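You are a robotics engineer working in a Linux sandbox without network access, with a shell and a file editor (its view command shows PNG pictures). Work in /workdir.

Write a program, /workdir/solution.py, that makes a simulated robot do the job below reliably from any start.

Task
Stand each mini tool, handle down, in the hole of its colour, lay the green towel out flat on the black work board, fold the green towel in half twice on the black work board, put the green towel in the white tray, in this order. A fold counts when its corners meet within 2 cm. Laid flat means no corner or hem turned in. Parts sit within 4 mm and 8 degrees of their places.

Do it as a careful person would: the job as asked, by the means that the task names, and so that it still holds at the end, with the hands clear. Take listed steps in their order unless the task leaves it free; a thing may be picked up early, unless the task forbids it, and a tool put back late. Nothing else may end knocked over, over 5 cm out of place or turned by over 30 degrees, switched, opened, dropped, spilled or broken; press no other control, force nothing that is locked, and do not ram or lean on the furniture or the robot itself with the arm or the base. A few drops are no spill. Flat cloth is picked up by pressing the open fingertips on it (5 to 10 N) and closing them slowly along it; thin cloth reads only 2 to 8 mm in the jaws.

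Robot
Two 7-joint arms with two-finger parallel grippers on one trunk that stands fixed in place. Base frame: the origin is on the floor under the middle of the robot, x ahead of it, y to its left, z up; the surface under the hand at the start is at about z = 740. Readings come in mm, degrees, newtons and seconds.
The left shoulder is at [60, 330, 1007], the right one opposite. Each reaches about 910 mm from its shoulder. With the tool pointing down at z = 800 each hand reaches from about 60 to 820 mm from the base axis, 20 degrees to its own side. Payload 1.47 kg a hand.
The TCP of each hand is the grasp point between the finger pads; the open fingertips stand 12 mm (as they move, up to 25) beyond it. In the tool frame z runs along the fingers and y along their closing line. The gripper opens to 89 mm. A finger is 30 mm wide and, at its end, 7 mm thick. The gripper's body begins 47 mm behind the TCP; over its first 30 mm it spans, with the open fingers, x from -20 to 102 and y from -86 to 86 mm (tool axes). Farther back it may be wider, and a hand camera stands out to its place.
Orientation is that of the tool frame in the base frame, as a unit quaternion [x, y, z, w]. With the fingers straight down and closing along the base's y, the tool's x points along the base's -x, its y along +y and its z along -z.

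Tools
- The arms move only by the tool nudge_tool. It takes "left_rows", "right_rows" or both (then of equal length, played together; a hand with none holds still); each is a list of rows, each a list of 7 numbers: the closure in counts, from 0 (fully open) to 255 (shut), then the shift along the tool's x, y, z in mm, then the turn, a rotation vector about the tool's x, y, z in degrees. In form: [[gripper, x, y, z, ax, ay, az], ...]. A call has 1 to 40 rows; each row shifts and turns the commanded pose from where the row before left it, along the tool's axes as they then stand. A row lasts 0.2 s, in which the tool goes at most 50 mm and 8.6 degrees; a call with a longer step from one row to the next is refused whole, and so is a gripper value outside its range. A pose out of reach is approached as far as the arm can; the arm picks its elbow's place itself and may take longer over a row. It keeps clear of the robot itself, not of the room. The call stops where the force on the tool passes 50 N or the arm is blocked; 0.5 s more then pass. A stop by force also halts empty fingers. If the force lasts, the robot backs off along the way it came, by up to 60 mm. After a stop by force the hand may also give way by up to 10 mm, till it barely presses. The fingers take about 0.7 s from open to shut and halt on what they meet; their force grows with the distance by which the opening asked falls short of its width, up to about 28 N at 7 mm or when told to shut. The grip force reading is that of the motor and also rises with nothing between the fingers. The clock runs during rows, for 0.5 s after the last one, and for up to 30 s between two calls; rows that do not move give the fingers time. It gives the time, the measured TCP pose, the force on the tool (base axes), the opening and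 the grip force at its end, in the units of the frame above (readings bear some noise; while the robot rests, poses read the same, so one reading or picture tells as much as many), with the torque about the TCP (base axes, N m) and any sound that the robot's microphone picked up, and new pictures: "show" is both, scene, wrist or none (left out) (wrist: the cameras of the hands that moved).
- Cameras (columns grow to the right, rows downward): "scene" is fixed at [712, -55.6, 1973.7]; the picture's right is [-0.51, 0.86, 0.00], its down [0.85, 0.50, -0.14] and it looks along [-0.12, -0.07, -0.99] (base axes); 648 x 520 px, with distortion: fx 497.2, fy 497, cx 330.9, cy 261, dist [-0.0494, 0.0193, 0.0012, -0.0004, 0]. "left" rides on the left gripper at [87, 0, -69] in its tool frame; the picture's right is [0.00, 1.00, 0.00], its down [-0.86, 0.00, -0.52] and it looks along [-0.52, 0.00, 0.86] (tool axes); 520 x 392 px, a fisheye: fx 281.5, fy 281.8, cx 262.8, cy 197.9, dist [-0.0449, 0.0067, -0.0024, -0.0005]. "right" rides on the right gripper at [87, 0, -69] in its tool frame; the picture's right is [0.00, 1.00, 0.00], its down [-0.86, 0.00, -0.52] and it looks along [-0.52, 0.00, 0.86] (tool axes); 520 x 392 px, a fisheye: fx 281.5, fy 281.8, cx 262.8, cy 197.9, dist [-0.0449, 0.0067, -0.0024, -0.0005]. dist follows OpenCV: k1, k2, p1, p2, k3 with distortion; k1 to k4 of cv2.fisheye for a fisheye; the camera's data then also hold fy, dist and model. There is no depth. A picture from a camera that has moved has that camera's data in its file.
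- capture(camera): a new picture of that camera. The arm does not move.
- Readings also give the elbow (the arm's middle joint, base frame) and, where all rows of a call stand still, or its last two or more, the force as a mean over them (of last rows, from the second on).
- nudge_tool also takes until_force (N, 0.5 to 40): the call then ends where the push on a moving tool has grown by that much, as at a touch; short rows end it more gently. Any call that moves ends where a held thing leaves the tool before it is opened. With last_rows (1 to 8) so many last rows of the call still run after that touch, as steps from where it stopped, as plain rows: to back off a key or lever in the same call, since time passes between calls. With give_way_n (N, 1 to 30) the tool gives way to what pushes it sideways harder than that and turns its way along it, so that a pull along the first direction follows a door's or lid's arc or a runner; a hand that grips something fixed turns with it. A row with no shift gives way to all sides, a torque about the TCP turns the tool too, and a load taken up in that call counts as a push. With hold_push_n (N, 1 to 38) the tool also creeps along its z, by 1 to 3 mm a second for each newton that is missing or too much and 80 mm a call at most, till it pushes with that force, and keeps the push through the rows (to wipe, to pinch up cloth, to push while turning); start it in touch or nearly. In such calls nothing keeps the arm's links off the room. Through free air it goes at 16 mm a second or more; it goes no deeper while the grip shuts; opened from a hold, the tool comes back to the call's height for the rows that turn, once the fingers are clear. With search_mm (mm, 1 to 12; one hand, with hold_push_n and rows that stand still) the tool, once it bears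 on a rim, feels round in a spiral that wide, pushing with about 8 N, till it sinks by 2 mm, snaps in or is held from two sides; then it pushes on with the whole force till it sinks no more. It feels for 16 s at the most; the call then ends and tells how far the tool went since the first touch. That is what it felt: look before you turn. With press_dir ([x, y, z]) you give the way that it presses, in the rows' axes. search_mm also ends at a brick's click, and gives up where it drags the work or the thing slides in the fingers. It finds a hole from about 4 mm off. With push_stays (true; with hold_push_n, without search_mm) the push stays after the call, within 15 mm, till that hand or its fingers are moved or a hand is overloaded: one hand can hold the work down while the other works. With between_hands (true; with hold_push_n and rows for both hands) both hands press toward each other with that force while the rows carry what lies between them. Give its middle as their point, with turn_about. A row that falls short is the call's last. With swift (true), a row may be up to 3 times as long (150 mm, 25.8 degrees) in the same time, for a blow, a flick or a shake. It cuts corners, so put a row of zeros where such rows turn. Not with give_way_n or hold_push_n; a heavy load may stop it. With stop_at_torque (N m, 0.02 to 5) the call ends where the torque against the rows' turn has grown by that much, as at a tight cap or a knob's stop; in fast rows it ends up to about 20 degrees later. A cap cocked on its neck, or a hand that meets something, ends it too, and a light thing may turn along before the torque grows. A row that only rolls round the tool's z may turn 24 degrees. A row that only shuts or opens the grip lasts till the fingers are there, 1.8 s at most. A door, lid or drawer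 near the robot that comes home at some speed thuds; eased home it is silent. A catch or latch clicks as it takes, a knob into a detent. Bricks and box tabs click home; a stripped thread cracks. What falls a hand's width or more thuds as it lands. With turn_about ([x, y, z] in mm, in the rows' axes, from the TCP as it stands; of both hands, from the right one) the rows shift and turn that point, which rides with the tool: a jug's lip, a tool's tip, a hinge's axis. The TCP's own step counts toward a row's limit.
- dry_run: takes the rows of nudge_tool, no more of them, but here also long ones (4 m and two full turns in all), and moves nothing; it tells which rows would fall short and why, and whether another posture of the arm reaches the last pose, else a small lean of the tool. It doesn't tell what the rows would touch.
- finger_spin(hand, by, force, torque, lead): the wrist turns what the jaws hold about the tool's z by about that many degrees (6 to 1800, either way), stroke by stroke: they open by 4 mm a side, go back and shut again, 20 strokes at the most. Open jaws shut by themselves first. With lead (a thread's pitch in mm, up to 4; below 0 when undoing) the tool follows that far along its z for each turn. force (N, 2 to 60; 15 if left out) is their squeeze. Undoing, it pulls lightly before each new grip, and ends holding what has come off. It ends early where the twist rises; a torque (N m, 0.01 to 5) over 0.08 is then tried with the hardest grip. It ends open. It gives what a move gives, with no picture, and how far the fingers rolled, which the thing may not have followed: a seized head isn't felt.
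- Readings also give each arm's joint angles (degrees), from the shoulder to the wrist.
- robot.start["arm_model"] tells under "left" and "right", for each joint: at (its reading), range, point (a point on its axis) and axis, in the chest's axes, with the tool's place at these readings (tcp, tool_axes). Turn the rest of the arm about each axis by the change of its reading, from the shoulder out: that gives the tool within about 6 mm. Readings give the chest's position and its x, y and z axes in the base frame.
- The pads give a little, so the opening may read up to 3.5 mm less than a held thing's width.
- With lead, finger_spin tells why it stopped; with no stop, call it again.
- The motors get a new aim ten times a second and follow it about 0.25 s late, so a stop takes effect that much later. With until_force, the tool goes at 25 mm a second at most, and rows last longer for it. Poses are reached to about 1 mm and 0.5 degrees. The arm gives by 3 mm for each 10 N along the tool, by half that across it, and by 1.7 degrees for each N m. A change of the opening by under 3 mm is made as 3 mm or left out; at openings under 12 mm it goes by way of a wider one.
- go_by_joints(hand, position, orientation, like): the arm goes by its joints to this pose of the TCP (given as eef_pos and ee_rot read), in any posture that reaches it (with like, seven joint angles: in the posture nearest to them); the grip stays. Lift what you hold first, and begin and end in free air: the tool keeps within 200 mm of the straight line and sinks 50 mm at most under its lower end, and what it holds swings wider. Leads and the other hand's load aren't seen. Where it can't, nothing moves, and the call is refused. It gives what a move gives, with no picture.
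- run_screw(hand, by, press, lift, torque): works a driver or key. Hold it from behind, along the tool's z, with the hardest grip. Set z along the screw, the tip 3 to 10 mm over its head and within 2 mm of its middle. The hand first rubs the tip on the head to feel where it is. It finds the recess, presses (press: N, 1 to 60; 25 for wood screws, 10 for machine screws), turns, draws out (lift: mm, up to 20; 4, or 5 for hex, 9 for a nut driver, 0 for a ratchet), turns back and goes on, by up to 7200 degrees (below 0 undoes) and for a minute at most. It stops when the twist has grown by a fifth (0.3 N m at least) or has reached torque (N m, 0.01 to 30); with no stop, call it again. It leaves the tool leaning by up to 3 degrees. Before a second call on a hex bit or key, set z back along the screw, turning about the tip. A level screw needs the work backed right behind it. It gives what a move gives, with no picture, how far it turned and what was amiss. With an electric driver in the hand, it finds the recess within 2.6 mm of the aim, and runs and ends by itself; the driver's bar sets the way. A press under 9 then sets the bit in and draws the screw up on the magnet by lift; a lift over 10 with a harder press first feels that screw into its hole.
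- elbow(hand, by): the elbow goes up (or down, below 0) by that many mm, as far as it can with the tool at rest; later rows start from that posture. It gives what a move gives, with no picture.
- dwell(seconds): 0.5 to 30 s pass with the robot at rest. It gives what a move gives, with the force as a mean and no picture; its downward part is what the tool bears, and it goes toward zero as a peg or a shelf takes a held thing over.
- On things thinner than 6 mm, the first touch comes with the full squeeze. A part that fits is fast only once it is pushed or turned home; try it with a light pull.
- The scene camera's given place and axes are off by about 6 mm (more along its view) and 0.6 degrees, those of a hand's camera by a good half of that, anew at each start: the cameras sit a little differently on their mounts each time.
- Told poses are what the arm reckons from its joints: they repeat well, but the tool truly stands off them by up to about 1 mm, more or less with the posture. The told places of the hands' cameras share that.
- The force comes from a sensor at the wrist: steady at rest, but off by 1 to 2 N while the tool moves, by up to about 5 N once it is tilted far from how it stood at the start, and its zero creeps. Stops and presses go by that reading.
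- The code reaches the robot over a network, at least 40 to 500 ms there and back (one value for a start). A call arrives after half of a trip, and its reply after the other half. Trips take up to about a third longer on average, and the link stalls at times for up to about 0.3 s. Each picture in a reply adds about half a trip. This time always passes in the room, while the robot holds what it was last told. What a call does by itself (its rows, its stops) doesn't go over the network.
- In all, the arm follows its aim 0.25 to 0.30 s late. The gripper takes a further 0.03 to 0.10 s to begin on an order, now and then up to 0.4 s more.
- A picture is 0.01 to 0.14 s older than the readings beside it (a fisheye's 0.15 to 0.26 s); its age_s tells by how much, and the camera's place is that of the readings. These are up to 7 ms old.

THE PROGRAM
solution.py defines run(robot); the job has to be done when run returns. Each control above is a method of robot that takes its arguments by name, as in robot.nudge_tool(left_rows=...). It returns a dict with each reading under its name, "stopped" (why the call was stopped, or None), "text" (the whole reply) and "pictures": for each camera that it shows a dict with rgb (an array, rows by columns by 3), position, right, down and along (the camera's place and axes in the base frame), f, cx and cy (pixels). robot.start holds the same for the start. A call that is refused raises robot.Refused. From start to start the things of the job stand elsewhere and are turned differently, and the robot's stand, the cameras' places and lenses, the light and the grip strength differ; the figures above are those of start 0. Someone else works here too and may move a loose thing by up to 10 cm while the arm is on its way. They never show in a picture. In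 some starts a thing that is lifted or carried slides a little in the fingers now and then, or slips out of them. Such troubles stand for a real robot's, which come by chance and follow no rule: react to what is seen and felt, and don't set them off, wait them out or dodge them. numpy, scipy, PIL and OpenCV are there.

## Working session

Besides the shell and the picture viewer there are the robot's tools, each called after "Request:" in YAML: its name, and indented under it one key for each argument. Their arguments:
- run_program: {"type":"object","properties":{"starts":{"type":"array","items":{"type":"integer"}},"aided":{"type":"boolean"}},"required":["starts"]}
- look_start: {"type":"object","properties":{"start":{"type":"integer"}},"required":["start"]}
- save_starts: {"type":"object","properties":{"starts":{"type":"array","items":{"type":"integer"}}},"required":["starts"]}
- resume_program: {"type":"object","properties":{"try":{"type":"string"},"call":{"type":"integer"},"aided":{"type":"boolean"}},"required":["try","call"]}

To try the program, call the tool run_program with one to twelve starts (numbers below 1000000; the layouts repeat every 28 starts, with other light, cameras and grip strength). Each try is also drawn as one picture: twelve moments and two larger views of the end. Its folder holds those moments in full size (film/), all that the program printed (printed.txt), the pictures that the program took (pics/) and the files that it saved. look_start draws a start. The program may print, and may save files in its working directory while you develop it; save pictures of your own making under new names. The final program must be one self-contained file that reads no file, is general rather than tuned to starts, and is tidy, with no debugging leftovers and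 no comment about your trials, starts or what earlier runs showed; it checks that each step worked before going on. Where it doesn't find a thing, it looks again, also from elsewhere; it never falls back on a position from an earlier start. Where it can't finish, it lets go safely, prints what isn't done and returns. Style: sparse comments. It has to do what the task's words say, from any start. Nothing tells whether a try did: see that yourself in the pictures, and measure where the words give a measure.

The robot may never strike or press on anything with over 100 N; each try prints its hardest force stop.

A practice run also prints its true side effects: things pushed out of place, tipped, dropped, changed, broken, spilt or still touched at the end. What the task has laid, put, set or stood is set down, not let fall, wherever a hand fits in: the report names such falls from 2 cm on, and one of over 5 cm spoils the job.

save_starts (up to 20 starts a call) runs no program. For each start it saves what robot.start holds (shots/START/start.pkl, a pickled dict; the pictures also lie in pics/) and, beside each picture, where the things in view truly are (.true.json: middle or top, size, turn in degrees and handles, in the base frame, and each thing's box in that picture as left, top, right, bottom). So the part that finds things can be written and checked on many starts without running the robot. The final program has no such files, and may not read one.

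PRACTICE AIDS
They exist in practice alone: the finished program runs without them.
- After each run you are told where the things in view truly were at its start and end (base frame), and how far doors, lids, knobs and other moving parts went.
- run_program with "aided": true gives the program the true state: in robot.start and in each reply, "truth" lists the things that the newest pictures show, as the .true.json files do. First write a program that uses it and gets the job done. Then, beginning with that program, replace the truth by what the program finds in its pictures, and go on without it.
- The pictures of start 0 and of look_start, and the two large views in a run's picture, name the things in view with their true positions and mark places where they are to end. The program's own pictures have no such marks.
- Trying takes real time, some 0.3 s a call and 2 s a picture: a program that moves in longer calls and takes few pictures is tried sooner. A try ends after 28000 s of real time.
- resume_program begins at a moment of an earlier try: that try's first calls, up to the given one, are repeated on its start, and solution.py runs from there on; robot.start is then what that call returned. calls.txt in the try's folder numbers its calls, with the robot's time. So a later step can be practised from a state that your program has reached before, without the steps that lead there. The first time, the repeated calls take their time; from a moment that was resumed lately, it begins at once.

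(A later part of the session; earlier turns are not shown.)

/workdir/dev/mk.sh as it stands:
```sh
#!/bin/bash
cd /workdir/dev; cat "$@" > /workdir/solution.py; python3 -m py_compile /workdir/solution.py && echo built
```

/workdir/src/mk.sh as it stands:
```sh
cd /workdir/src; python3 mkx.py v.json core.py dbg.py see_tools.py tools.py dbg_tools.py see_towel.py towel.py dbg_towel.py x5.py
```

```bash
cd /workdir; ls; ls src dev; cat mk.sh; wc -l src/*.py; cat src/core.py
```

```text
__pycache__
dev
pics
runs
shots
solution.py
src
start0
tmp
dev:
base.py
cl.py
e1.py
e2.py
e3.py
e4.py
e5.py
e6.py
e7.py
f2.py
f3.py
fake.py
ik_scoop.py
kin.py
mk.sh
model.py
off.py
sheet.py
t1.py
t2.py
t3.py
tab2.py
tv1.py
tv2.py
v1.py
zoom.py

src:
S.json
b.sh
core.py
dbg.py
dbg_tools.py
dbg_towel.py
mk.sh
mkx.py
r.sh
rep.sh
see_tools.py
see_towel.py
tools.py
towel.py
towel_old.py
v.json
v0.json
x1.py
x10.py
x11.py
x12.py
x13.py
x14.py
x15.py
x16.py
x2.py
x3.py
x4.py
x5.py
x6.py
x7.py
x8.py
x9.py
xc.py
xr.py
xt.py
   314 src/core.py
    36 src/dbg.py
    15 src/dbg_tools.py
    16 src/dbg_towel.py
    14 src/mkx.py
   157 src/see_tools.py
    82 src/see_towel.py
   202 src/tools.py
   306 src/towel.py
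   244 src/towel_old.py
   116 src/x1.py
    25 src/x10.py
    31 src/x11.py
    28 src/x12.py
    13 src/x13.py
    14 src/x14.py
    14 src/x15.py
    13 src/x16.py
    15 src/x2.py
   127 src/x3.py
    59 src/x4.py
    11 src/x5.py
    13 src/x6.py
    26 src/x7.py
    19 src/x8.py
    24 src/x9.py
   105 src/xc.py
    11 src/xr.py
    13 src/xt.py
  2063 total
import copy
import itertools
import math

import cv2
import numpy as np
from scipy.optimize import least_squares
from scipy.spatial.transform import Rotation

X, Y, Z = np.eye(3)
HANDS = ("left", "right")
FULL_OPEN = 88.7
CAMERA, CAMERA_TILT = np.array([87.0, 0, -69]), 31
UPRIGHT = (0, 10, 0, 90, 0, 80)
CRUISE = 990
ELBOW_BEND = 44  # a straighter elbow can tip over to its other side


class Trouble(Exception):
    pass


def unit(v):
    v = np.asarray(v, float)
    return v / (np.linalg.norm(v) + 1e-12)


def norm(v):
    return float(np.linalg.norm(v))


def flat(v):
    return np.array([v[0], v[1], 0.0])


def at_height(p, z):
    return np.array([p[0], p[1], float(z)])


def heading(v):
    return math.degrees(math.atan2(v[1], v[0]))


def turn(axis, degrees):
    x, y, z = unit(axis)
    k = np.array([[0, -z, y], [z, 0, -x], [-y, x, 0]])
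    t = math.radians(degrees)
    return np.eye(3) + math.sin(t) * k + (1 - math.cos(t)) * k @ k


def rotvec(R):
    return Rotation.from_matrix(R).as_rotvec()


def frame(camera_side, fingers=-Z):
    """Tool orientation with the fingers along `fingers` and the camera toward `camera_side`."""
    z = unit(fingers)
    x = unit(camera_side - z * (camera_side @ z))
    return np.column_stack([x, np.cross(z, x), z])


def finger_reach(width):
    return float(np.interp(width, [0, 12, 26, 37, 54, 72.5, 88.8], [24.8, 25.3, 25.2, 24.3, 22.3, 18.6, 12.3]))


def between(a, b, step, degrees):
    return max(1, math.ceil(norm(b[0] - a[0]) / step), math.ceil(math.degrees(norm(rotvec(a[1].T @ b[1]))) / degrees))


def blend(a, b, n):
    w = rotvec(a[1].T @ b[1])
    return [(a[0] + (b[0] - a[0]) * k / n, a[1] @ Rotation.from_rotvec(w * k / n).as_matrix()) for k in range(1, n + 1)]


class Camera:
    def __init__(self, picture, opening=None):
        self.opening = opening
        self.rgb = np.ascontiguousarray(picture["rgb"], dtype=np.uint8)
        self.pos = np.array(picture["position"], float)
        axes = np.array([picture["right"], picture["down"], picture["along"]], float).T
        self.R = Rotation.from_matrix(axes).as_matrix()
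        self.f = np.array([picture["f"], picture.get("fy", picture["f"])], float)
        self.c = np.array([picture["cx"], picture["cy"]], float)
        self.k = np.array(picture.get("dist", np.zeros(5)), float)
        self.fisheye = picture.get("model") == "fisheye"

    def corrected(self, error):
        """This camera shifted (mm) and turned (degrees) along its own axes."""
        other = copy.copy(self)
        other.pos = self.pos + self.R @ error[:3]
        other.R = self.R @ Rotation.from_rotvec(error[3:], degrees=True).as_matrix()
        return other

    def project(self, points):
        points = np.asarray(points, float)
        q = (points.reshape(-1, 3) - self.pos) @ self.R
        k = self.k
        if self.fisheye:
            r = np.hypot(q[:, 0], q[:, 1]) + 1e-9
            t = np.minimum(np.arctan2(r, q[:, 2]), 1.5)
            t2 = t * t
            uv = q[:, :2] * (t * (1 + t2 * (k[0] + t2 * (k[1] + t2 * (k[2] + t2 * k[3])))) / r)[:, None]
        else:
            x, y = np.clip(q[:, :2] / np.maximum(q[:, 2:], 1), -2, 2).T
            r = x * x + y * y
            g = 1 + r * (k[0] + r * (k[1] + r * k[4]))
            uv = np.column_stack([x * g + 2 * k[2] * x * y + k[3] * (r + 2 * x * x),
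                                  y * g + k[2] * (r + 2 * y * y) + 2 * k[3] * x * y])
        return (uv * self.f + self.c).reshape(points.shape[:-1] + (2,))

    def rays(self, pixels):
        K = np.array([[self.f[0], 0, self.c[0]], [0, self.f[1], self.c[1]], [0, 0, 1]])
        undo = cv2.fisheye.undistortPoints if self.fisheye else cv2.undistortPoints
        xy = undo(np.asarray(pixels, float).reshape(-1, 1, 2), K, self.k).reshape(-1, 2)
        d = np.column_stack([xy, np.ones(len(xy))]) @ self.R.T
        return d / np.linalg.norm(d, axis=1, keepdims=True)

    def on_level(self, pixels, z):
        d = self.rays(pixels)
        return self.pos + d * ((z - self.pos[2]) / np.minimum(d[:, 2], -1e-3))[:, None]

    def sees(self, points):
        """Whether the points fall in the picture and clear of the camera's own gripper."""
        uv = self.project(points)
        inside = ((uv > 2) & (uv < np.array(self.rgb.shape[1::-1]) - 3)).all(-1)
        if self.opening is None:
            return inside
        across, down = np.moveaxis((uv - self.c) / self.f, -1, 0)
        gap = (abs(across) < self.opening / 290 - 0.03) & (down < 0.5)
        tips = 0.14 + np.clip(1.3 * abs(abs(across) - 0.45) - 0.05, 0, 0.25) if self.opening > 80 else 0.08
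        return inside & (np.hypot(across, down) < 0.97) & (gap | (down < tips))

    def sample(self, points, image=None):
        uv = self.project(points).astype(np.float32)
        return cv2.remap(self.rgb if image is None else image, uv[..., 0], uv[..., 1], cv2.INTER_LINEAR)


class Grid:
    """Points of a level patch: rows run along `u`, columns to its left."""

    def __init__(self, centre, half_u, half_v, step, u=X):
        self.u, self.v, self.step = unit(flat(u)), unit(np.cross(Z, u)), step
        self.origin = np.asarray(centre, float) - self.u * half_u - self.v * half_v
        rows, cols = np.mgrid[:int(2 * half_u / step) + 1, :int(2 * half_v / step) + 1]
        self.points = self.point(np.stack([cols, rows], -1))

    def point(self, cell):
        cell = np.asarray(cell, float) * self.step
        return self.origin + cell[..., 1:] * self.u + cell[..., :1] * self.v


class Arm:
    def __init__(self, start, hand):
        m = start["arm_model"][hand]
        chest, axes = np.array(start["chest position"], float), np.array(start["chest axes"], float)
        self.home, self.limits = np.array(m["at"], float), np.array(m["range"], float) + [5, -5]
        self.limits[3, 0] = ELBOW_BEND
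        self.points = np.array(m["point"]) @ axes + chest
        self.axes = np.array([unit(a) for a in np.array(m["axis"]) @ axes])
        self.tcp = np.array(m["tcp"]) @ axes + chest
        self.R = Rotation.from_matrix((np.array(m["tool_axes"]) @ axes).T).as_matrix()
        self.shoulder = self.points[0]

    def forward(self, q):
        R, t = np.eye(3), np.zeros(3)
        points, axes = np.zeros((7, 3)), np.zeros((7, 3))
        for i in range(7):
            points[i], axes[i] = R @ self.points[i] + t, R @ self.axes[i]
            S = turn(axes[i], q[i] - self.home[i])
            R, t = S @ R, S @ (t - points[i]) + points[i]
        return R @ self.tcp + t, R @ self.R, points, axes

    def solve(self, q, p, R, rounds=12):
        q = np.array(q, float)
        for _ in range(rounds):
            p0, R0, points, axes = self.forward(q)
            error = np.r_[p - p0, 200 * rotvec(R @ R0.T)]
            if norm(error) < 0.5:
                break
            J = np.r_[np.cross(axes, p0 - points).T, 200 * axes.T]
            for _ in range(3):
                d = np.degrees(J.T @ np.linalg.solve(J @ J.T + 100 * np.eye(6), error))
                stuck = ((q + d < self.limits[:, 0]) & (d < 0)) | ((q + d > self.limits[:, 1]) & (d > 0))
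                if not stuck.any():
                    break
                J[:, stuck] = 0
            q = np.clip(q + d * min(1, 15 / (abs(d).max() + 1e-9)), self.limits[:, 0], self.limits[:, 1])
        return q, norm(error)

    def follow(self, q, poses):
        """Joint angles along straight moves through `poses`, and the largest miss."""
        trace, miss, last = [np.array(q, float)], 0.0, self.forward(q)[:2]
        for pose in poses:
            for p, R in blend(last, pose, between(last, pose, 40, 10)):
                q, error = self.solve(trace[-1], p, R)
                trace.append(q)
                miss = max(miss, error)
            last = pose
        return np.array(trace), miss


class Robot:
    def __init__(self, robot):
        self.api, self.state, self.pictures = robot, robot.start, {}
        self.arms = {h: Arm(robot.start, h) for h in HANDS}
        self.asked = {h: self.width(h) for h in HANDS}
        self.mount_error = {name: np.zeros(6) for name in (*HANDS, "scene")}
        self.note(robot.start)

    def note(self, reply):
        if "left_eef_pos" in reply:
            self.state = reply
        for name, picture in (reply.get("pictures") or {}).items():
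            cam = Camera(picture, self.width(name) if name in HANDS else None)
            self.pictures[name] = cam.corrected(self.mount_error[name])
        return reply

    def pose(self, h):
        return np.array(self.state[h + "_eef_pos"], float), Rotation.from_quat(self.state[h + "_ee_rot"]).as_matrix()

    def joints(self, h):
        return np.array(self.state[h + "_joint angles"], float)

    def width(self, h):
        return float(self.state[h + "_gripper_width"])

    def force(self, h):
        return np.array(self.state[h + "_contact_force"], float)

    def look(self, camera):
        self.note(self.api.capture(camera=camera))
        return self.pictures[camera]

    @staticmethod
    def row(width, shift=(0, 0, 0), spin=(0, 0, 0)):
        return [float(np.clip(255 * (1 - width / FULL_OPEN), 0, 255)), *map(float, shift), *map(float, spin)]

    def play(self, rows, show="none", **options):
        return self.note(self.api.nudge_tool(**{h + "_rows": r for h, r in rows.items()}, show=show, **options))

    def go(self, goals, step=45, degrees=8, width=None, look=False, **options):
        """Straight moves through each hand's poses; returns why it stopped early, or None."""
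        self.asked.update(width or {})
        last = {h: self.pose(h) for h in goals}
        path = {h: [] for h in goals}
        for poses in zip(*goals.values()):
            n = max(between(last[h], pose, step, degrees) for h, pose in zip(goals, poses))
            for h, pose in zip(goals, poses):
                path[h] += blend(last[h], pose, n)
                last[h] = pose
        if look:
            path = {h: poses + poses[-1:] * 3 for h, poses in path.items()}
        total = len(next(iter(path.values())))
        for first in range(0, total, 40):
            rows = {}
            for h in goals:
                poses = [self.pose(h)] + path[h][first:first + 40]
                rows[h] = [self.row(self.asked[h], R.T @ (q - p), np.degrees(rotvec(R.T @ S)))
                           for (p, R), (q, S) in zip(poses, poses[1:])]
            reply = self.play(rows, "wrist" if look and first + 40 >= total else "none", **options)
            if reply["stopped"]:
                return reply["stopped"]
            if any(norm(self.pose(h)[0] - path[h][:first + 40][-1][0]) > 12 for h in goals):
                return "fell short"
        return None

    def move(self, goals, **options):
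        why = self.go(goals, **options)
        if why:
            raise Trouble("a move ended early: " + why)

    def shift(self, shifts, n=1, width=None, rest=0, show="none", **options):
        """Shifts from the commanded pose in `n` rows, easing the grip to `width` on the way."""
        rows = {}
        for h, shift in shifts.items():
            begin, end = self.asked[h], self.asked[h] if width is None else width
            step = self.pose(h)[1].T @ shift / n
            rows[h] = [self.row(begin + (end - begin) * (k + 1) / n, step) for k in range(n)] + [self.row(end)] * rest
            self.asked[h] = end
        return self.play(rows, show, **options)

    def posture(self, h, pose, seed=UPRIGHT):
        """Joint angles near `seed` that reach the pose, or None."""
        arm, found = self.arms[h], []
        for roll in (-120, 0, 120):
            trace, miss = arm.follow([*seed, roll], [pose])
            if miss < 1:
                found.append(trace[-1])
        return min(found, key=lambda q: abs(q[2] - seed[2]) + abs(q[4] - seed[4]) + abs(q[6]), default=None)

    def fly(self, h, pose, seed=UPRIGHT, width=None, look=True):
        """Goes to a pose high above the work, by the joints if a straight move would end in a poor posture."""
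        q = self.posture(h, pose, seed)
        if q is None:
            raise Trouble("a pose is out of reach")
        trace, miss = self.arms[h].follow(self.joints(h), [pose])
        if miss > 1 or abs(trace[-1] - q).max() > 35:
            p, R = self.pose(h)
            if p[2] < CRUISE:
                self.go({h: [(at_height(p, CRUISE), R)]})
            self.note(self.api.go_by_joints(hand=h, position=[float(c) for c in pose[0]], like=[float(a) for a in q],
                                            orientation=Rotation.from_matrix(pose[1]).as_quat().tolist()))
        self.move({h: [pose]}, width=width and {h: width}, look=look)
        return self.pictures.get(h)

    def viewpoint(self, h, target, height, side, above_centre=15):
        """A pose that shows `target` from as nearly overhead as the arm allows, the camera toward `side`."""
        back = unit(flat(self.arms[h].shoulder - target))
        for distance in range(0, 500, 30):
            eye = target + Z * height + back * distance
            R = frame(side, target - eye) @ turn(Y, CAMERA_TILT - above_centre)
            if self.posture(h, (eye - R @ CAMERA - back * 15, R)) is not None:
                return eye - R @ CAMERA, R
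        raise Trouble("a place is out of sight")cat: mk.sh: No such file or directory
```

```bash
cd /workdir; cat src/towel.py
```

```text
PINCH_OPENING = 50
SIDES = {"left": 1, "right": -1}
ELBOW_OUT = (-30, 45, 45, 90, -40, 70)


def tip_pose(tip, R, opening=10):
    """The pose that puts the fingers' lowest edge at `tip`."""
    lower = R[:, 0] * 15 * np.sign(R[2, 0]) * (abs(R[2, 0]) > 0.05)
    lower = lower + R[:, 1] * (opening / 2 + 3) * np.sign(R[2, 1]) * (abs(R[2, 1]) > 0.05) * Z
    return tip - R[:, 2] * finger_reach(opening) + lower, R


def pin_pose(pin, side, tilt, opening):
    """The pose that puts the far finger's inner edge on `pin`, the near finger lower by `tilt`."""
    R = frame(side, turn(-Y, tilt) @ -Z)
    return pin - R[:, 2] * finger_reach(opening) - R[:, 1] * np.sign(R[0, 1]) * opening / 2, R


class Towel:
    """Lays the towel out, folds it twice and puts it in the tray."""

    def __init__(self, bot, block):
        self.bot, self.block = bot, block
        self.seen = self.board_edge = self.tray = None

    def look(self, height=430, side=Y, z=BOARD + 2):
        around = self.block.centre - Y * 235 if self.seen is None else self.seen.centre
        for offset in (0 * X, 0 * X, -Y * 150, Y * 120, -X * 150, X * 120):
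            target = at_height(around + offset, BOARD)
            cam = self.bot.fly("right", self.bot.viewpoint("right", target, height, side, 13), width=FULL_OPEN)
            seen = find_towel(cam, target, z=z)
            if seen and seen.whole:
                self.seen = seen
                return seen
            around, height = seen.centre - offset if seen else around, min(height + 50, 470)
        raise Trouble("the towel is not in sight")

    def find_tray(self):
        around = self.seen.centre - Y * 300 if self.tray is None else self.tray[0]
        for offset in (0 * X, 0 * X, -Y * 120, Y * 120, -X * 120):
            target = at_height(around + offset, TRAY_RIM)
            cam = self.bot.fly("right", self.bot.viewpoint("right", target, 380, Y), width=FULL_OPEN)
            tray = find_tray(cam, target)
            if tray and norm(tray[0] - target) < 70:
                self.tray = tray
                return
            around = tray[0] - offset if tray else around
        raise Trouble("the tray is not in sight")

    def leaning(self, h, tips, R, toward, seed=UPRIGHT, most=45):
        """`R` with the fingers tipped `toward` just enough to reach all `tips`."""
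        for lean in range(0, most + 1, 3):
            S = turn(np.cross(-Z, toward), lean) @ R
            if all(self.bot.posture(h, tip_pose(tip, S), seed) is not None for tip in tips):
                return S
        return None

    def bring(self, poses, seeds=None, opening=PINCH_OPENING):
        """Brings the hands, one after the other, over the given poses."""
        bot = self.bot
        for h in sorted(poses, reverse=True):
            seed = (seeds or {}).get(h, UPRIGHT)
            p, R = poses[h]
            high = at_height(p, CRUISE)
            while bot.posture(h, (high, R), seed) is None:
                high = high + unit(flat(bot.arms[h].shoulder - high)) * 20
            bot.fly(h, (high, R), seed, look=False)
        bot.move({h: [(p + Z * 120, R)] for h, (p, R) in poses.items()}, width=dict.fromkeys(poses, opening))

    def touch(self, poses, opening, push):
        bot = self.bot
        bot.move({h: [(p + Z * 35, R), (p + Z * 2, R)] for h, (p, R) in poses.items()}, width=dict.fromkeys(poses, opening))
        bot.shift({h: 0 * Z for h in poses}, 5, hold_push_n=push)

    def slide(self, centre, u):
        """Presses on the leading part of the flat towel and slides it to a new place."""
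        bot, now = self.bot, self.seen
        Rz = turn(Z, heading(u) - heading(now.u))
        ahead = (centre - now.centre) @ now.u
        poses, goals = {}, {}
        for h in V['hands'] if ahead > 0 else HANDS:
            for x in range(V['x' + h[0]] if ahead > 0 else -V['xb'], -170, -15):
                tip = now.centre + now.u * x + now.v * SIDES[h] * (125 if len(V['hands']) > 1 or ahead < 0 else 0)
                while self.block.clearance(tip) < 62:
                    tip = tip - now.v * 4
                goal = centre + Rz @ (tip - now.centre)
                R = self.leaning(h, [tip + Z * 120, goal + Z * 80], frame(-SIDES[h] * Y), X, most=33)
                if R is not None:
                    poses[h], goals[h] = tip_pose(tip, R), goal - tip
                    break
        self.bring(poses, opening=8)
        self.touch(poses, 8, V['push'])
        n = math.ceil(max(norm(shift) for shift in goals.values()) / V['sv'])
        bot.shift({h: flat(shift) for h, shift in goals.items()}, n, rest=1, hold_push_n=V['push'])
        bot.shift({h: Z * 90 for h in poses}, 3)
        self.clear_left()

    def clear_left(self):
        p, R = self.bot.pose("left")
        if p[1] < self.block.centre[1]:
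            away = (np.array([400, self.block.centre[1] + 40, CRUISE]), frame(-Y))
            self.bot.move({"left": [(at_height(p + unit(flat(away[0] - p)) * 20, 935), R), away]})

    def pinch_spots(self, seen):
        return {"left": seen.centre + seen.v * 124 + seen.u * V['b1'], "right": seen.centre - seen.v * 134 + seen.u * V['b1']}

    def is_flat(self, seen):
        return (abs(seen.lengths - TOWEL[0]).max() < 22 and abs(seen.widths - TOWEL[1]).max() < 18
                and seen.area > 0.94 * TOWEL.prod())

    def lay_out(self):
        seen = self.look()
        self.board_edge = find_board_edge(self.bot.pictures["right"], seen.centre[1])
        if self.board_edge is None:
            raise Trouble("the work board is not in sight")
        self.find_tray()
        self.lane = min(self.block.holes[:, 1].min() - 217, self.tray[0][1] + 330)
        for _ in range(4):
            on_board = seen.points[:, 0].min() > self.board_edge + 3
            if on_board and min(self.block.clearance(p) for p in seen.points[::5]) > 14:
                break
            self.slide(np.array([self.board_edge + TOWEL[0] / 2 + 16, self.lane, BOARD + 2]), X)
            seen = self.look()
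        else:
            raise Trouble("the towel is not on the board")
        if not self.is_flat(seen):
            raise Trouble("the towel is not flat")

    def within_reach(self):
        def reached(spot, v):
            return self.block.clearance(spot) > 60 and self.bot.posture("left", tip_pose(spot + Z * 60, frame(-v))) is not None

        for _ in range(3):
            if reached(self.pinch_spots(self.seen)["left"], self.seen.v):
                return
            x = self.seen.centre[0]
            while not reached(np.array([x + 12, self.lane + 124, BOARD]), Y) and x > 480:
                x -= 8
            self.slide(np.array([x, self.lane, BOARD + 2]), X)
            self.look()
        raise Trouble("the towel is out of reach")

    def pinch(self, spots, opening=PINCH_OPENING, push=7, rows=8, drift=X * 0.1):
        bot = self.bot
        self.touch({h: tip_pose(p, R, opening) for h, (p, R) in spots.items()}, opening, push)
        bot.shift(dict.fromkeys(spots, drift), rows, width=0, rest=3, hold_push_n=push)
        bot.shift({h: Z * 22 for h in spots}, 2, rest=1, show="wrist")
        if min(bot.width(h) for h in spots) < 1:
            raise Trouble("the pinch is empty")

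    def lay(self, ends, d, hang, travel, brush, dip):
        """Sweeps the hanging halves along `d` until they trail, and lays them down with the crease at `ends`."""
        bot = self.bot
        path = [(hang + 12, 0), (hang - dip, brush), (0.45 * hang, brush + 0.52 * (travel - brush)), (22, travel - 12), (7, travel)]
        poses = {h: [tip_pose(tip + Z * up + d * (gone - travel), R if gone else R0) for up, gone in path]
                 for h, (tip, R0, R) in ends.items()}
        bot.move({h: poses[h][:1] for h in ends}, step=22, look=True)
        self.mark('over')
        bot.move({h: poses[h][1:] for h in ends}, step=V['lv'], look=True)
        self.mark('laid')
        bot.shift({h: d * 8 for h in ends}, 2, width=32)
        bot.move({h: [(bot.pose(h)[0] + d * 22 + Z * 10, bot.pose(h)[1]), (bot.pose(h)[0] + d * 14 + Z * 60, bot.pose(h)[1])]
                  for h in ends}, step=18)

    def mark(self, tag):
        pass

    def first_fold(self):
        bot = self.bot
        self.within_reach()
        seen = self.seen
        spots = {h: (tip, frame(-SIDES[h] * seen.v)) for h, tip in self.pinch_spots(seen).items()}
        self.bring({h: tip_pose(*spot) for h, spot in spots.items()})
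        self.pinch(spots)
        self.mark('up')
        bot.move({h: [tip_pose(tip + Z * 205 - X * 70, R)] for h, (tip, R) in spots.items()}, step=20)
        span, ends = norm(spots["left"][0] - spots["right"][0]), {}
        for h in HANDS:
            tip, R = np.array([self.board_edge + 210, self.lane - 5 + SIDES[h] * span / 2, BOARD + 1]), frame(-SIDES[h] * Y)
            ends[h] = (tip, R, self.leaning(h, [tip + X * 22 + Z * 90], R, X))
        self.lay(ends, X, 186, V['T1'], V['B1'], V['dip1'])
        self.clear_left()
        self.seen.centre = np.array([self.board_edge + 125, self.lane, BOARD])
        self.look(330)

    def twist(self, spot, moves):
        """Presses the right hand's open fingers on the folded towel, then shifts and turns it."""
        bot, rows = self.bot, []
        R = frame(X if sum(spin for _, spin in moves) > 30 else Y)
        pose = tip_pose(at_height(spot, BOARD + 3), R, FULL_OPEN)
        bot.move({"right": [(pose[0] + Z * 90, R)]}, width={"right": FULL_OPEN})
        self.touch({"right": pose}, FULL_OPEN, 5)
        for shift, spin in moves:
            n = max(2, math.ceil(norm(flat(shift)) / 10), math.ceil(abs(spin) / V['deg']))
            for _ in range(n):
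                rows.append(bot.row(FULL_OPEN, R.T @ flat(shift) / n, (0, 0, -spin / n)))
                R = turn(Z, spin / n) @ R
        for first in range(0, len(rows), 39):
            bot.play({"right": rows[first:first + 39] + [bot.row(FULL_OPEN)]}, hold_push_n=5)
        bot.shift({"right": Z * 90}, 3)

    def overhang(self, spin, insets, y, over):
        """Turns the towel by `spin` and slides its near side just over the board's edge, its left side to `y`.
        Returns the points of that side which lie `insets` from its left end."""
        seen = self.seen
        depth, width = seen.widths.mean(), seen.lengths.mean()
        pivot = np.array([self.board_edge + math.hypot(depth, width) / 2, self.lane, BOARD])
        goal = np.array([self.board_edge + depth / 2 - over, y - width / 2, BOARD])
        self.twist(seen.centre, [(pivot - seen.centre, 0), (0 * Z, spin - heading(seen.u)), (goal - pivot, 0)])
        seen.centre = goal
        for _ in range(5):
            seen = self.look(300)
            edge = find_board_edge(self.bot.pictures["right"], seen.centre[1]) or self.board_edge
            spots = [seen.edge(seen.corners[0] - seen.v * inset + seen.u * 50, -seen.u, 13) for inset in insets]
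            excess = np.array([edge - over - spot[0] for spot in spots])
            self.mark('overhang %s edge %.1f' % (over - excess, edge))
            if abs(excess).max() < 2.5:
                self.board_edge = edge
                return spots
            spin = -heading(np.cross(spots[0] - spots[-1], Z) if len(spots) > 1 else seen.u)
            shift = X * (excess.mean() + np.clip(excess.mean(), -2, 2))
            self.twist(np.mean(spots, axis=0) + X * 80, [(shift, spin)])
        raise Trouble("the towel doesn't stay at the board's edge")

    def edge_pinch(self, spots, side, depth, layers):
        """Grips all layers at the overhang: one finger pins them, the other takes their edges from below the board's top."""
        bot, height = self.bot, BOARD + 1.2 * layers
        pins = {h: at_height(spot + X * depth, height) for h, spot in spots.items()}
        wide, narrow = depth + 11, max(pin[0] for pin in pins.values()) - self.board_edge + 3.5

        def tilt(opening):
            return math.degrees(math.asin((height - BOARD + 7.2) / (opening + 7)))

        poses = {h: pin_pose(pin, side, tilt(wide), wide) for h, pin in pins.items()}
        self.bring(poses, opening=wide)
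        self.touch(poses, wide, V['pin'])
        stages = ([(tilt(w), w) for w in np.linspace(wide, narrow, 8)], [(t, narrow) for t in np.linspace(tilt(narrow), V['te'], 7)],
                  [(V['te'], w) for w in np.linspace(narrow, 0, 7)])
        for stage in stages:
            rows = {}
            for h, pin in pins.items():
                poses = [pin_pose(pin, side, *step) for step in stage]
                rows[h] = [bot.row(w, R.T @ (q - p), np.degrees(rotvec(R.T @ S)))
                           for (p, R), (q, S), (_, w) in zip(poses, poses[1:], stage[1:])] + [bot.row(stage[-1][1])] * 2
                bot.asked[h] = stage[-1][1]
            bot.play(rows, hold_push_n=V['pin'])
        bot.shift({h: Z * 30 for h in pins}, 3, rest=3, show="wrist")
        self.mark('up')
        if min(bot.width(h) for h in pins) < 1:
            raise Trouble("the pinch is empty")

    def second_fold(self):
        bot, R = self.bot, frame(-Y)
        insets = (V['inl'], self.seen.lengths.mean() - V['inr'])
        spots = dict(zip(HANDS, self.overhang(-90, insets, self.block.holes[:, 1].min() - V['gap'], V['over'])))
        self.edge_pinch(spots, -Y, V['f'], 2)
        tips = {h: at_height(bot.pose(h)[0] - Y * SIDES[h], BOARD) for h in HANDS}
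        bot.move({h: [tip_pose(tip + Z * 110, R), tip_pose(at_height(tip, BOARD + V['H']) - X * 15, R)] for h, tip in tips.items()},
                 step=16, look=True)
        far = {}
        for h, tip in tips.items():
            seen = find_towel(bot.pictures[h], tip + X * 170, 100)
            if not seen:
                raise Trouble("the towel's far end is not in sight")
            corner = seen.points[np.argmax(seen.points @ (X + Y * SIDES[h]))]
            far[h] = seen.edge(corner - Y * SIDES[h] * V['in' + h[0]] - X * 30, X, 13)
        self.mark('raised %s' % far)
        v = unit(far["left"] - far["right"])
        u, R = np.cross(v, Z), frame(-v)
        ends = {"left": at_height(far["left"], BOARD) - u * V['f']}
        ends["right"] = ends["left"] - v * norm(tips["left"] - tips["right"])
        path = ((92, 135), (52, 95), (V['back'], 50), (V['back'] - 28, 22), (V['back'] - 28 - V['drag'], V['zend']))
        leans = {h: self.leaning(h, [end + u * 45 + Z * 50], R, X) for h, end in ends.items()}
        bot.move({h: [tip_pose(end - u * back + Z * up, R if up > 60 else leans[h]) for back, up in path] for h, end in ends.items()},
                 step=14, look=True)
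        self.mark('laid')
        bot.shift({h: u * V['adv'] for h in HANDS}, 4, width=V['rel'], rest=2)
        bot.shift({h: Z * 70 - u * 8 for h in HANDS}, 6, rest=3, show="wrist")
        self.clear_left()
        self.seen.centre = (ends["left"] + ends["right"]) / 2 - u * 40
        self.look(300, z=BOARD + 4)

    def into_tray(self):
        bot = self.bot
        spot = self.overhang(90, [V['in3']], self.lane + 40, V['over3'])[0]
        self.find_tray()
        self.edge_pinch({"right": spot}, Y, V['f3'], 4)
        u = self.tray[1]
        v, hang = np.cross(Z, u), self.seen.lengths.mean() - V['f3'] + 12
        end = at_height(self.tray[0], TRAY_FLOOR) - u * (self.seen.lengths.mean() / 2 - V['f3'])
        end = end + v * (self.seen.widths.mean() / 2 - V['in3'])
        R = frame(v)
        S = self.leaning("right", [end + u * (hang + 10) + Z * (hang + 45)], R, u)
        tip = at_height(bot.pose("right")[0], BOARD)
        path = [(tip + Z * 120 + X * 40, R), (tip + Z * (hang + 45) + X * 150, R), (end + u * (hang + 10) + Z * (hang + 45), S)]
        bot.move({"right": [tip_pose(*step) for step in path]}, step=20, look=True)
        self.mark('over')
        path = [(end + u * (hang * a) + Z * (hang * b + 6), S if b > 0.5 else R) for a, b in ((1.04, 1), (0.75, 0.84), (0.35, 0.45), (0.08, 0.1), (0, 0))]
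        bot.move({"right": [tip_pose(*step) for step in path]}, step=14, look=True)
        self.mark('laid')
        bot.shift({"right": -u * 18}, 4, width=36, rest=2)
        bot.shift({"right": Z * 90 + u * 5}, 6)
        self.seen.centre = at_height(self.tray[0], TRAY_FLOOR)
        self.look(330, z=TRAY_FLOOR + 5)
```

```bash
cd /workdir; cat src/see_towel.py; cat src/x5.py; cat src/dbg_towel.py; cat src/dbg.py
```

```text
TOWEL = np.array([423.0, 300.0])
TRAY_HALF, TRAY_RIM, TRAY_FLOOR = np.array([140.0, 110.0]), BOARD + 30, BOARD + 4


def green(rgb):
    """Over 1 on green cloth, passing 1 at its edge."""
    r, g, b = np.moveaxis(cv2.GaussianBlur(rgb.astype(np.float32), (0, 0), 0.8), -1, 0)
    over_red, over_blue = (g - r) / (g + r + 10), (g - b) / (g + b + 10)
    hue = (over_red + 0.6 * over_blue > 0.085) & (over_red > -0.005) & (over_blue > 0.05)
    chroma = np.where(hue, g - 0.62 * r - 0.38 * b, 0)
    return chroma / (0.45 * cv2.dilate(chroma, np.ones((5, 5), np.uint8)) + 1)


class Outline:
    """A towel's edge. `u` runs away from the robot; corners: near left, near right, far right, far left."""

    def __init__(self, points, area, whole):
        self.points, self.area, self.whole = points, area, whole
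        angle = cv2.minAreaRect(points[:, :2].astype(np.float32))[2]
        u = turn(Z, (angle + 45) % 90 - 45) @ X
        v = np.cross(Z, u)
        c = self.corners = np.array([points[np.argmax(points @ d)] for d in (v - u, -u - v, u - v, u + v)])
        self.u = unit(c[2] + c[3] - c[0] - c[1] + np.cross(c[0] + c[3] - c[1] - c[2], Z))
        self.v = np.cross(Z, self.u)
        self.centre = c.mean(0)
        self.lengths = np.array([(c[3] - c[0]) @ self.u, (c[2] - c[1]) @ self.u])
        self.widths = np.array([(c[0] - c[1]) @ self.v, (c[3] - c[2]) @ self.v])

    def edge(self, start, direction, half=25):
        """Where the line from `start` leaves the cloth."""
        offsets = self.points - start
        along = offsets[(abs(offsets @ np.cross(Z, direction)) < half) & (offsets @ direction > 0)] @ direction
        if not len(along):
            raise Trouble("the towel's edge is not in sight")
        return start + direction * np.median(along)


def find_towel(cam, around, half=420, z=BOARD + 2):
    grid = Grid(at_height(around, z), half, half, 1)
    seen = cam.sees(grid.points)
    mask = ((cam.sample(grid.points, green(cam.rgb)) > 1) & seen).astype(np.uint8)
    count, labels, stats, _ = cv2.connectedComponentsWithStats(cv2.morphologyEx(mask, cv2.MORPH_OPEN, np.ones((9, 9))))
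    if count < 2 or stats[1:, 4].max() < 4000:
        return None
    mask &= cv2.dilate((labels == 1 + stats[1:, 4].argmax()).astype(np.uint8), np.ones((13, 13)))
    cells = max(cv2.findContours(mask, cv2.RETR_EXTERNAL, cv2.CHAIN_APPROX_NONE)[0], key=cv2.contourArea)
    free = cv2.erode(seen.astype(np.uint8), np.ones((5, 5)), borderValue=0)[cells[:, 0, 1], cells[:, 0, 0]]
    return Outline(grid.point(cells[:, 0]), cv2.contourArea(cells), free.mean() > 0.99)


def find_board_edge(cam, y):
    """The x at which the light table gives way to the dark board, or None."""
    grid = Grid([480, y, BOARD], 130, 400, 2)
    light = np.log(cam.sample(grid.points).astype(np.float32).min(-1) + 10)
    bare = cam.sees(grid.points) & (cam.sample(grid.points, green(cam.rgb)) < 0.3)
    profile = (np.clip(light[:-3] - light[3:], 0, 0.7) * bare[:-3] * bare[3:]).sum(1)
    if profile.max() < 15:
        return None
    rows = np.arange(len(profile))
    near = abs(rows - profile.argmax()) < 4
    return float(grid.point([0, np.average(rows[near], weights=profile[near] ** 2) + 1.5])[0])


def find_tray(cam, around, half=330):
    """The tray's middle and the direction of its long side, or None."""
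    best = (0, None, None)
    for angle in range(-42, 43, 3):
        grid = Grid(at_height(around, TRAY_RIM), half, half, 2, turn(Z, angle) @ X)
        light = np.log(cam.sample(grid.points).astype(np.float32).min(-1) + 10)
        seen = cam.sees(grid.points)
        a, b = (TRAY_HALF / grid.step).astype(int)
        sides = []
        for axis, offset, length in ((0, a, b), (1, b, a)):
            rise = np.clip(np.roll(light, -2, axis) - np.roll(light, 2, axis), -0.6, 0.6)
            rise = cv2.blur(rise * seen, (2 * length - 15, 1) if axis == 0 else (1, 2 * length - 15))
            sides += [np.roll(rise, offset, axis), -np.roll(rise, -offset, axis)]
        _, score, _, cell = cv2.minMaxLoc(cv2.GaussianBlur(np.mean(sides, axis=0), (0, 0), 1))
        if score > best[0]:
            best = (score, grid.point(cell), grid.u)
    return best[1:] if best[0] > 0.27 else None

V = dict(hands=HANDS, xl=90, xr=120, xb=110, push=4, sv=10, b1=2, lv=18, T1=290, B1=130, dip1=30, deg=6, over=10, pin=7, te=2, inl=18, inr=30, gap=62, over3=16, f=34, H=185, back=38, drag=25, zend=9, adv=22, rel=40, in3=58, f3=26, tools=0, tray=1)
def run(robot):
    V.update(VARIANTS[START]); log(VARIANTS[START])
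    bot = Robot(robot); tools = Tools(bot)
    try:
        tools.run() if V['tools'] else tools.survey()
    except Trouble:
        import traceback; log(traceback.format_exc()[-500:]); park(bot, 'left')
    T = Towel(bot, tools.block)
    T.lay_out(); T.first_fold(); T.second_fold(); V['tray'] and T.into_tray()

def gaps():
    t = tc(); f = lambda a, b: (t[a] - t[b])[:2].astype(int).tolist()
    return 'fold1 %s %s fold2 MAX %d rel %s' % (f(3, 0), f(2, 1), max(norm(a - b) for a in t for b in t), (t - t[3])[:3].astype(int).tolist())
def _mark(s, tag):
    if tag == 'up': sh(s.bot, '  raised')
    ptc(s.bot, '  ' + tag)
Towel.mark = _mark
def _lk(s, r, *a, **k):
    t = tc(); log('  look t', s.bot.state['t'], 'centre', r.centre[:2], 'yaw %.1f' % heading(r.u), r.lengths, r.widths, 'area %.3f' % (r.area / TOWEL.prod()), 'true', t[:, :2].astype(int).tolist(), 'err', (r.centre - t.mean(0))[:2])
wrap(Towel, 'look', _lk)
wrap(Towel, 'find_tray', lambda s, r: log('  tray', s.tray[0][:2], '%.0f' % heading(s.tray[1]), 'true', TRUTH.get('white tray', {}).get('centre'), 'edge', s.board_edge))
wrap(Towel, 'slide', None, lambda s, c, u: log(' SLIDE', (c - s.seen.centre)[:2], 'turn %.0f' % -heading(s.seen.u), 'to', c[:2]))
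wrap(Towel, 'first_fold', lambda s, r: log('GAP1', gaps().split('fold2')[0], 'real', int(time.time() - T0)))
wrap(Towel, 'second_fold', lambda s, r: log('GAP2', gaps().split('fold2')[1], r'%s %s' % (s.seen.lengths, s.seen.widths)))
wrap(Towel, 'into_tray', lambda s, r: log('GAP3', gaps().split('fold2')[1], s.seen.lengths, s.seen.widths, 't', s.bot.state['t'], 'real', int(time.time() - T0)))


import os, pickle, time, builtins
np.set_printoptions(precision=1, suppress=True, linewidth=170)
TRUTH = {}
START = int(os.getcwd().split('start')[-1].split('_')[0]) if 'start' in os.getcwd() else -1
def log(*a):
    with open('log.txt', 'a') as f: builtins.print(*a, file=f)
_note = Robot.note
def _note2(self, reply):
    for t in reply.get("truth") or []:
        if "centre" in t: TRUTH[t["name"]] = t
    if reply.get("stopped") and 'changed by as' not in reply["stopped"]: log("   stopped:", reply["stopped"][:90])
    for l in reply.get("text", "").split("\n"):
        if any(w in l for w in ("out of reach", "sound", "heard", "clear of", "thud")): log("   TEXT t", reply.get("t"), l[:170])
    return _note(self, reply)
Robot.note = _note2
def tc():
    return np.array(TRUTH["green towel"]["own_corners"], float) if "green towel" in TRUTH else np.zeros((4, 3))
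def ptc(bot, tag):
    log(tag, "t", bot.state["t"], "true", tc().astype(int).tolist())
def sh(bot, tag, hands=HANDS):
    log(tag, " | ".join("%s p%s F%s w%.1f g%.0f" % (h[0], bot.pose(h)[0], bot.force(h), bot.width(h), bot.state[h + "_grasp_force"]) for h in hands))
def dump(name, obj):
    pickle.dump(obj, open(name + ".pkl", "wb"))

def print(*a): log('PRINT', *a)
def wrap(cls, name, after=None, before=None):
    f = getattr(cls, name)
    def g(self, *a, **k):
        if before: before(self, *a, **k)
        r = f(self, *a, **k)
        if after: after(self, r, *a, **k)
        return r
    setattr(cls, name, g)
T0 = time.time()
```

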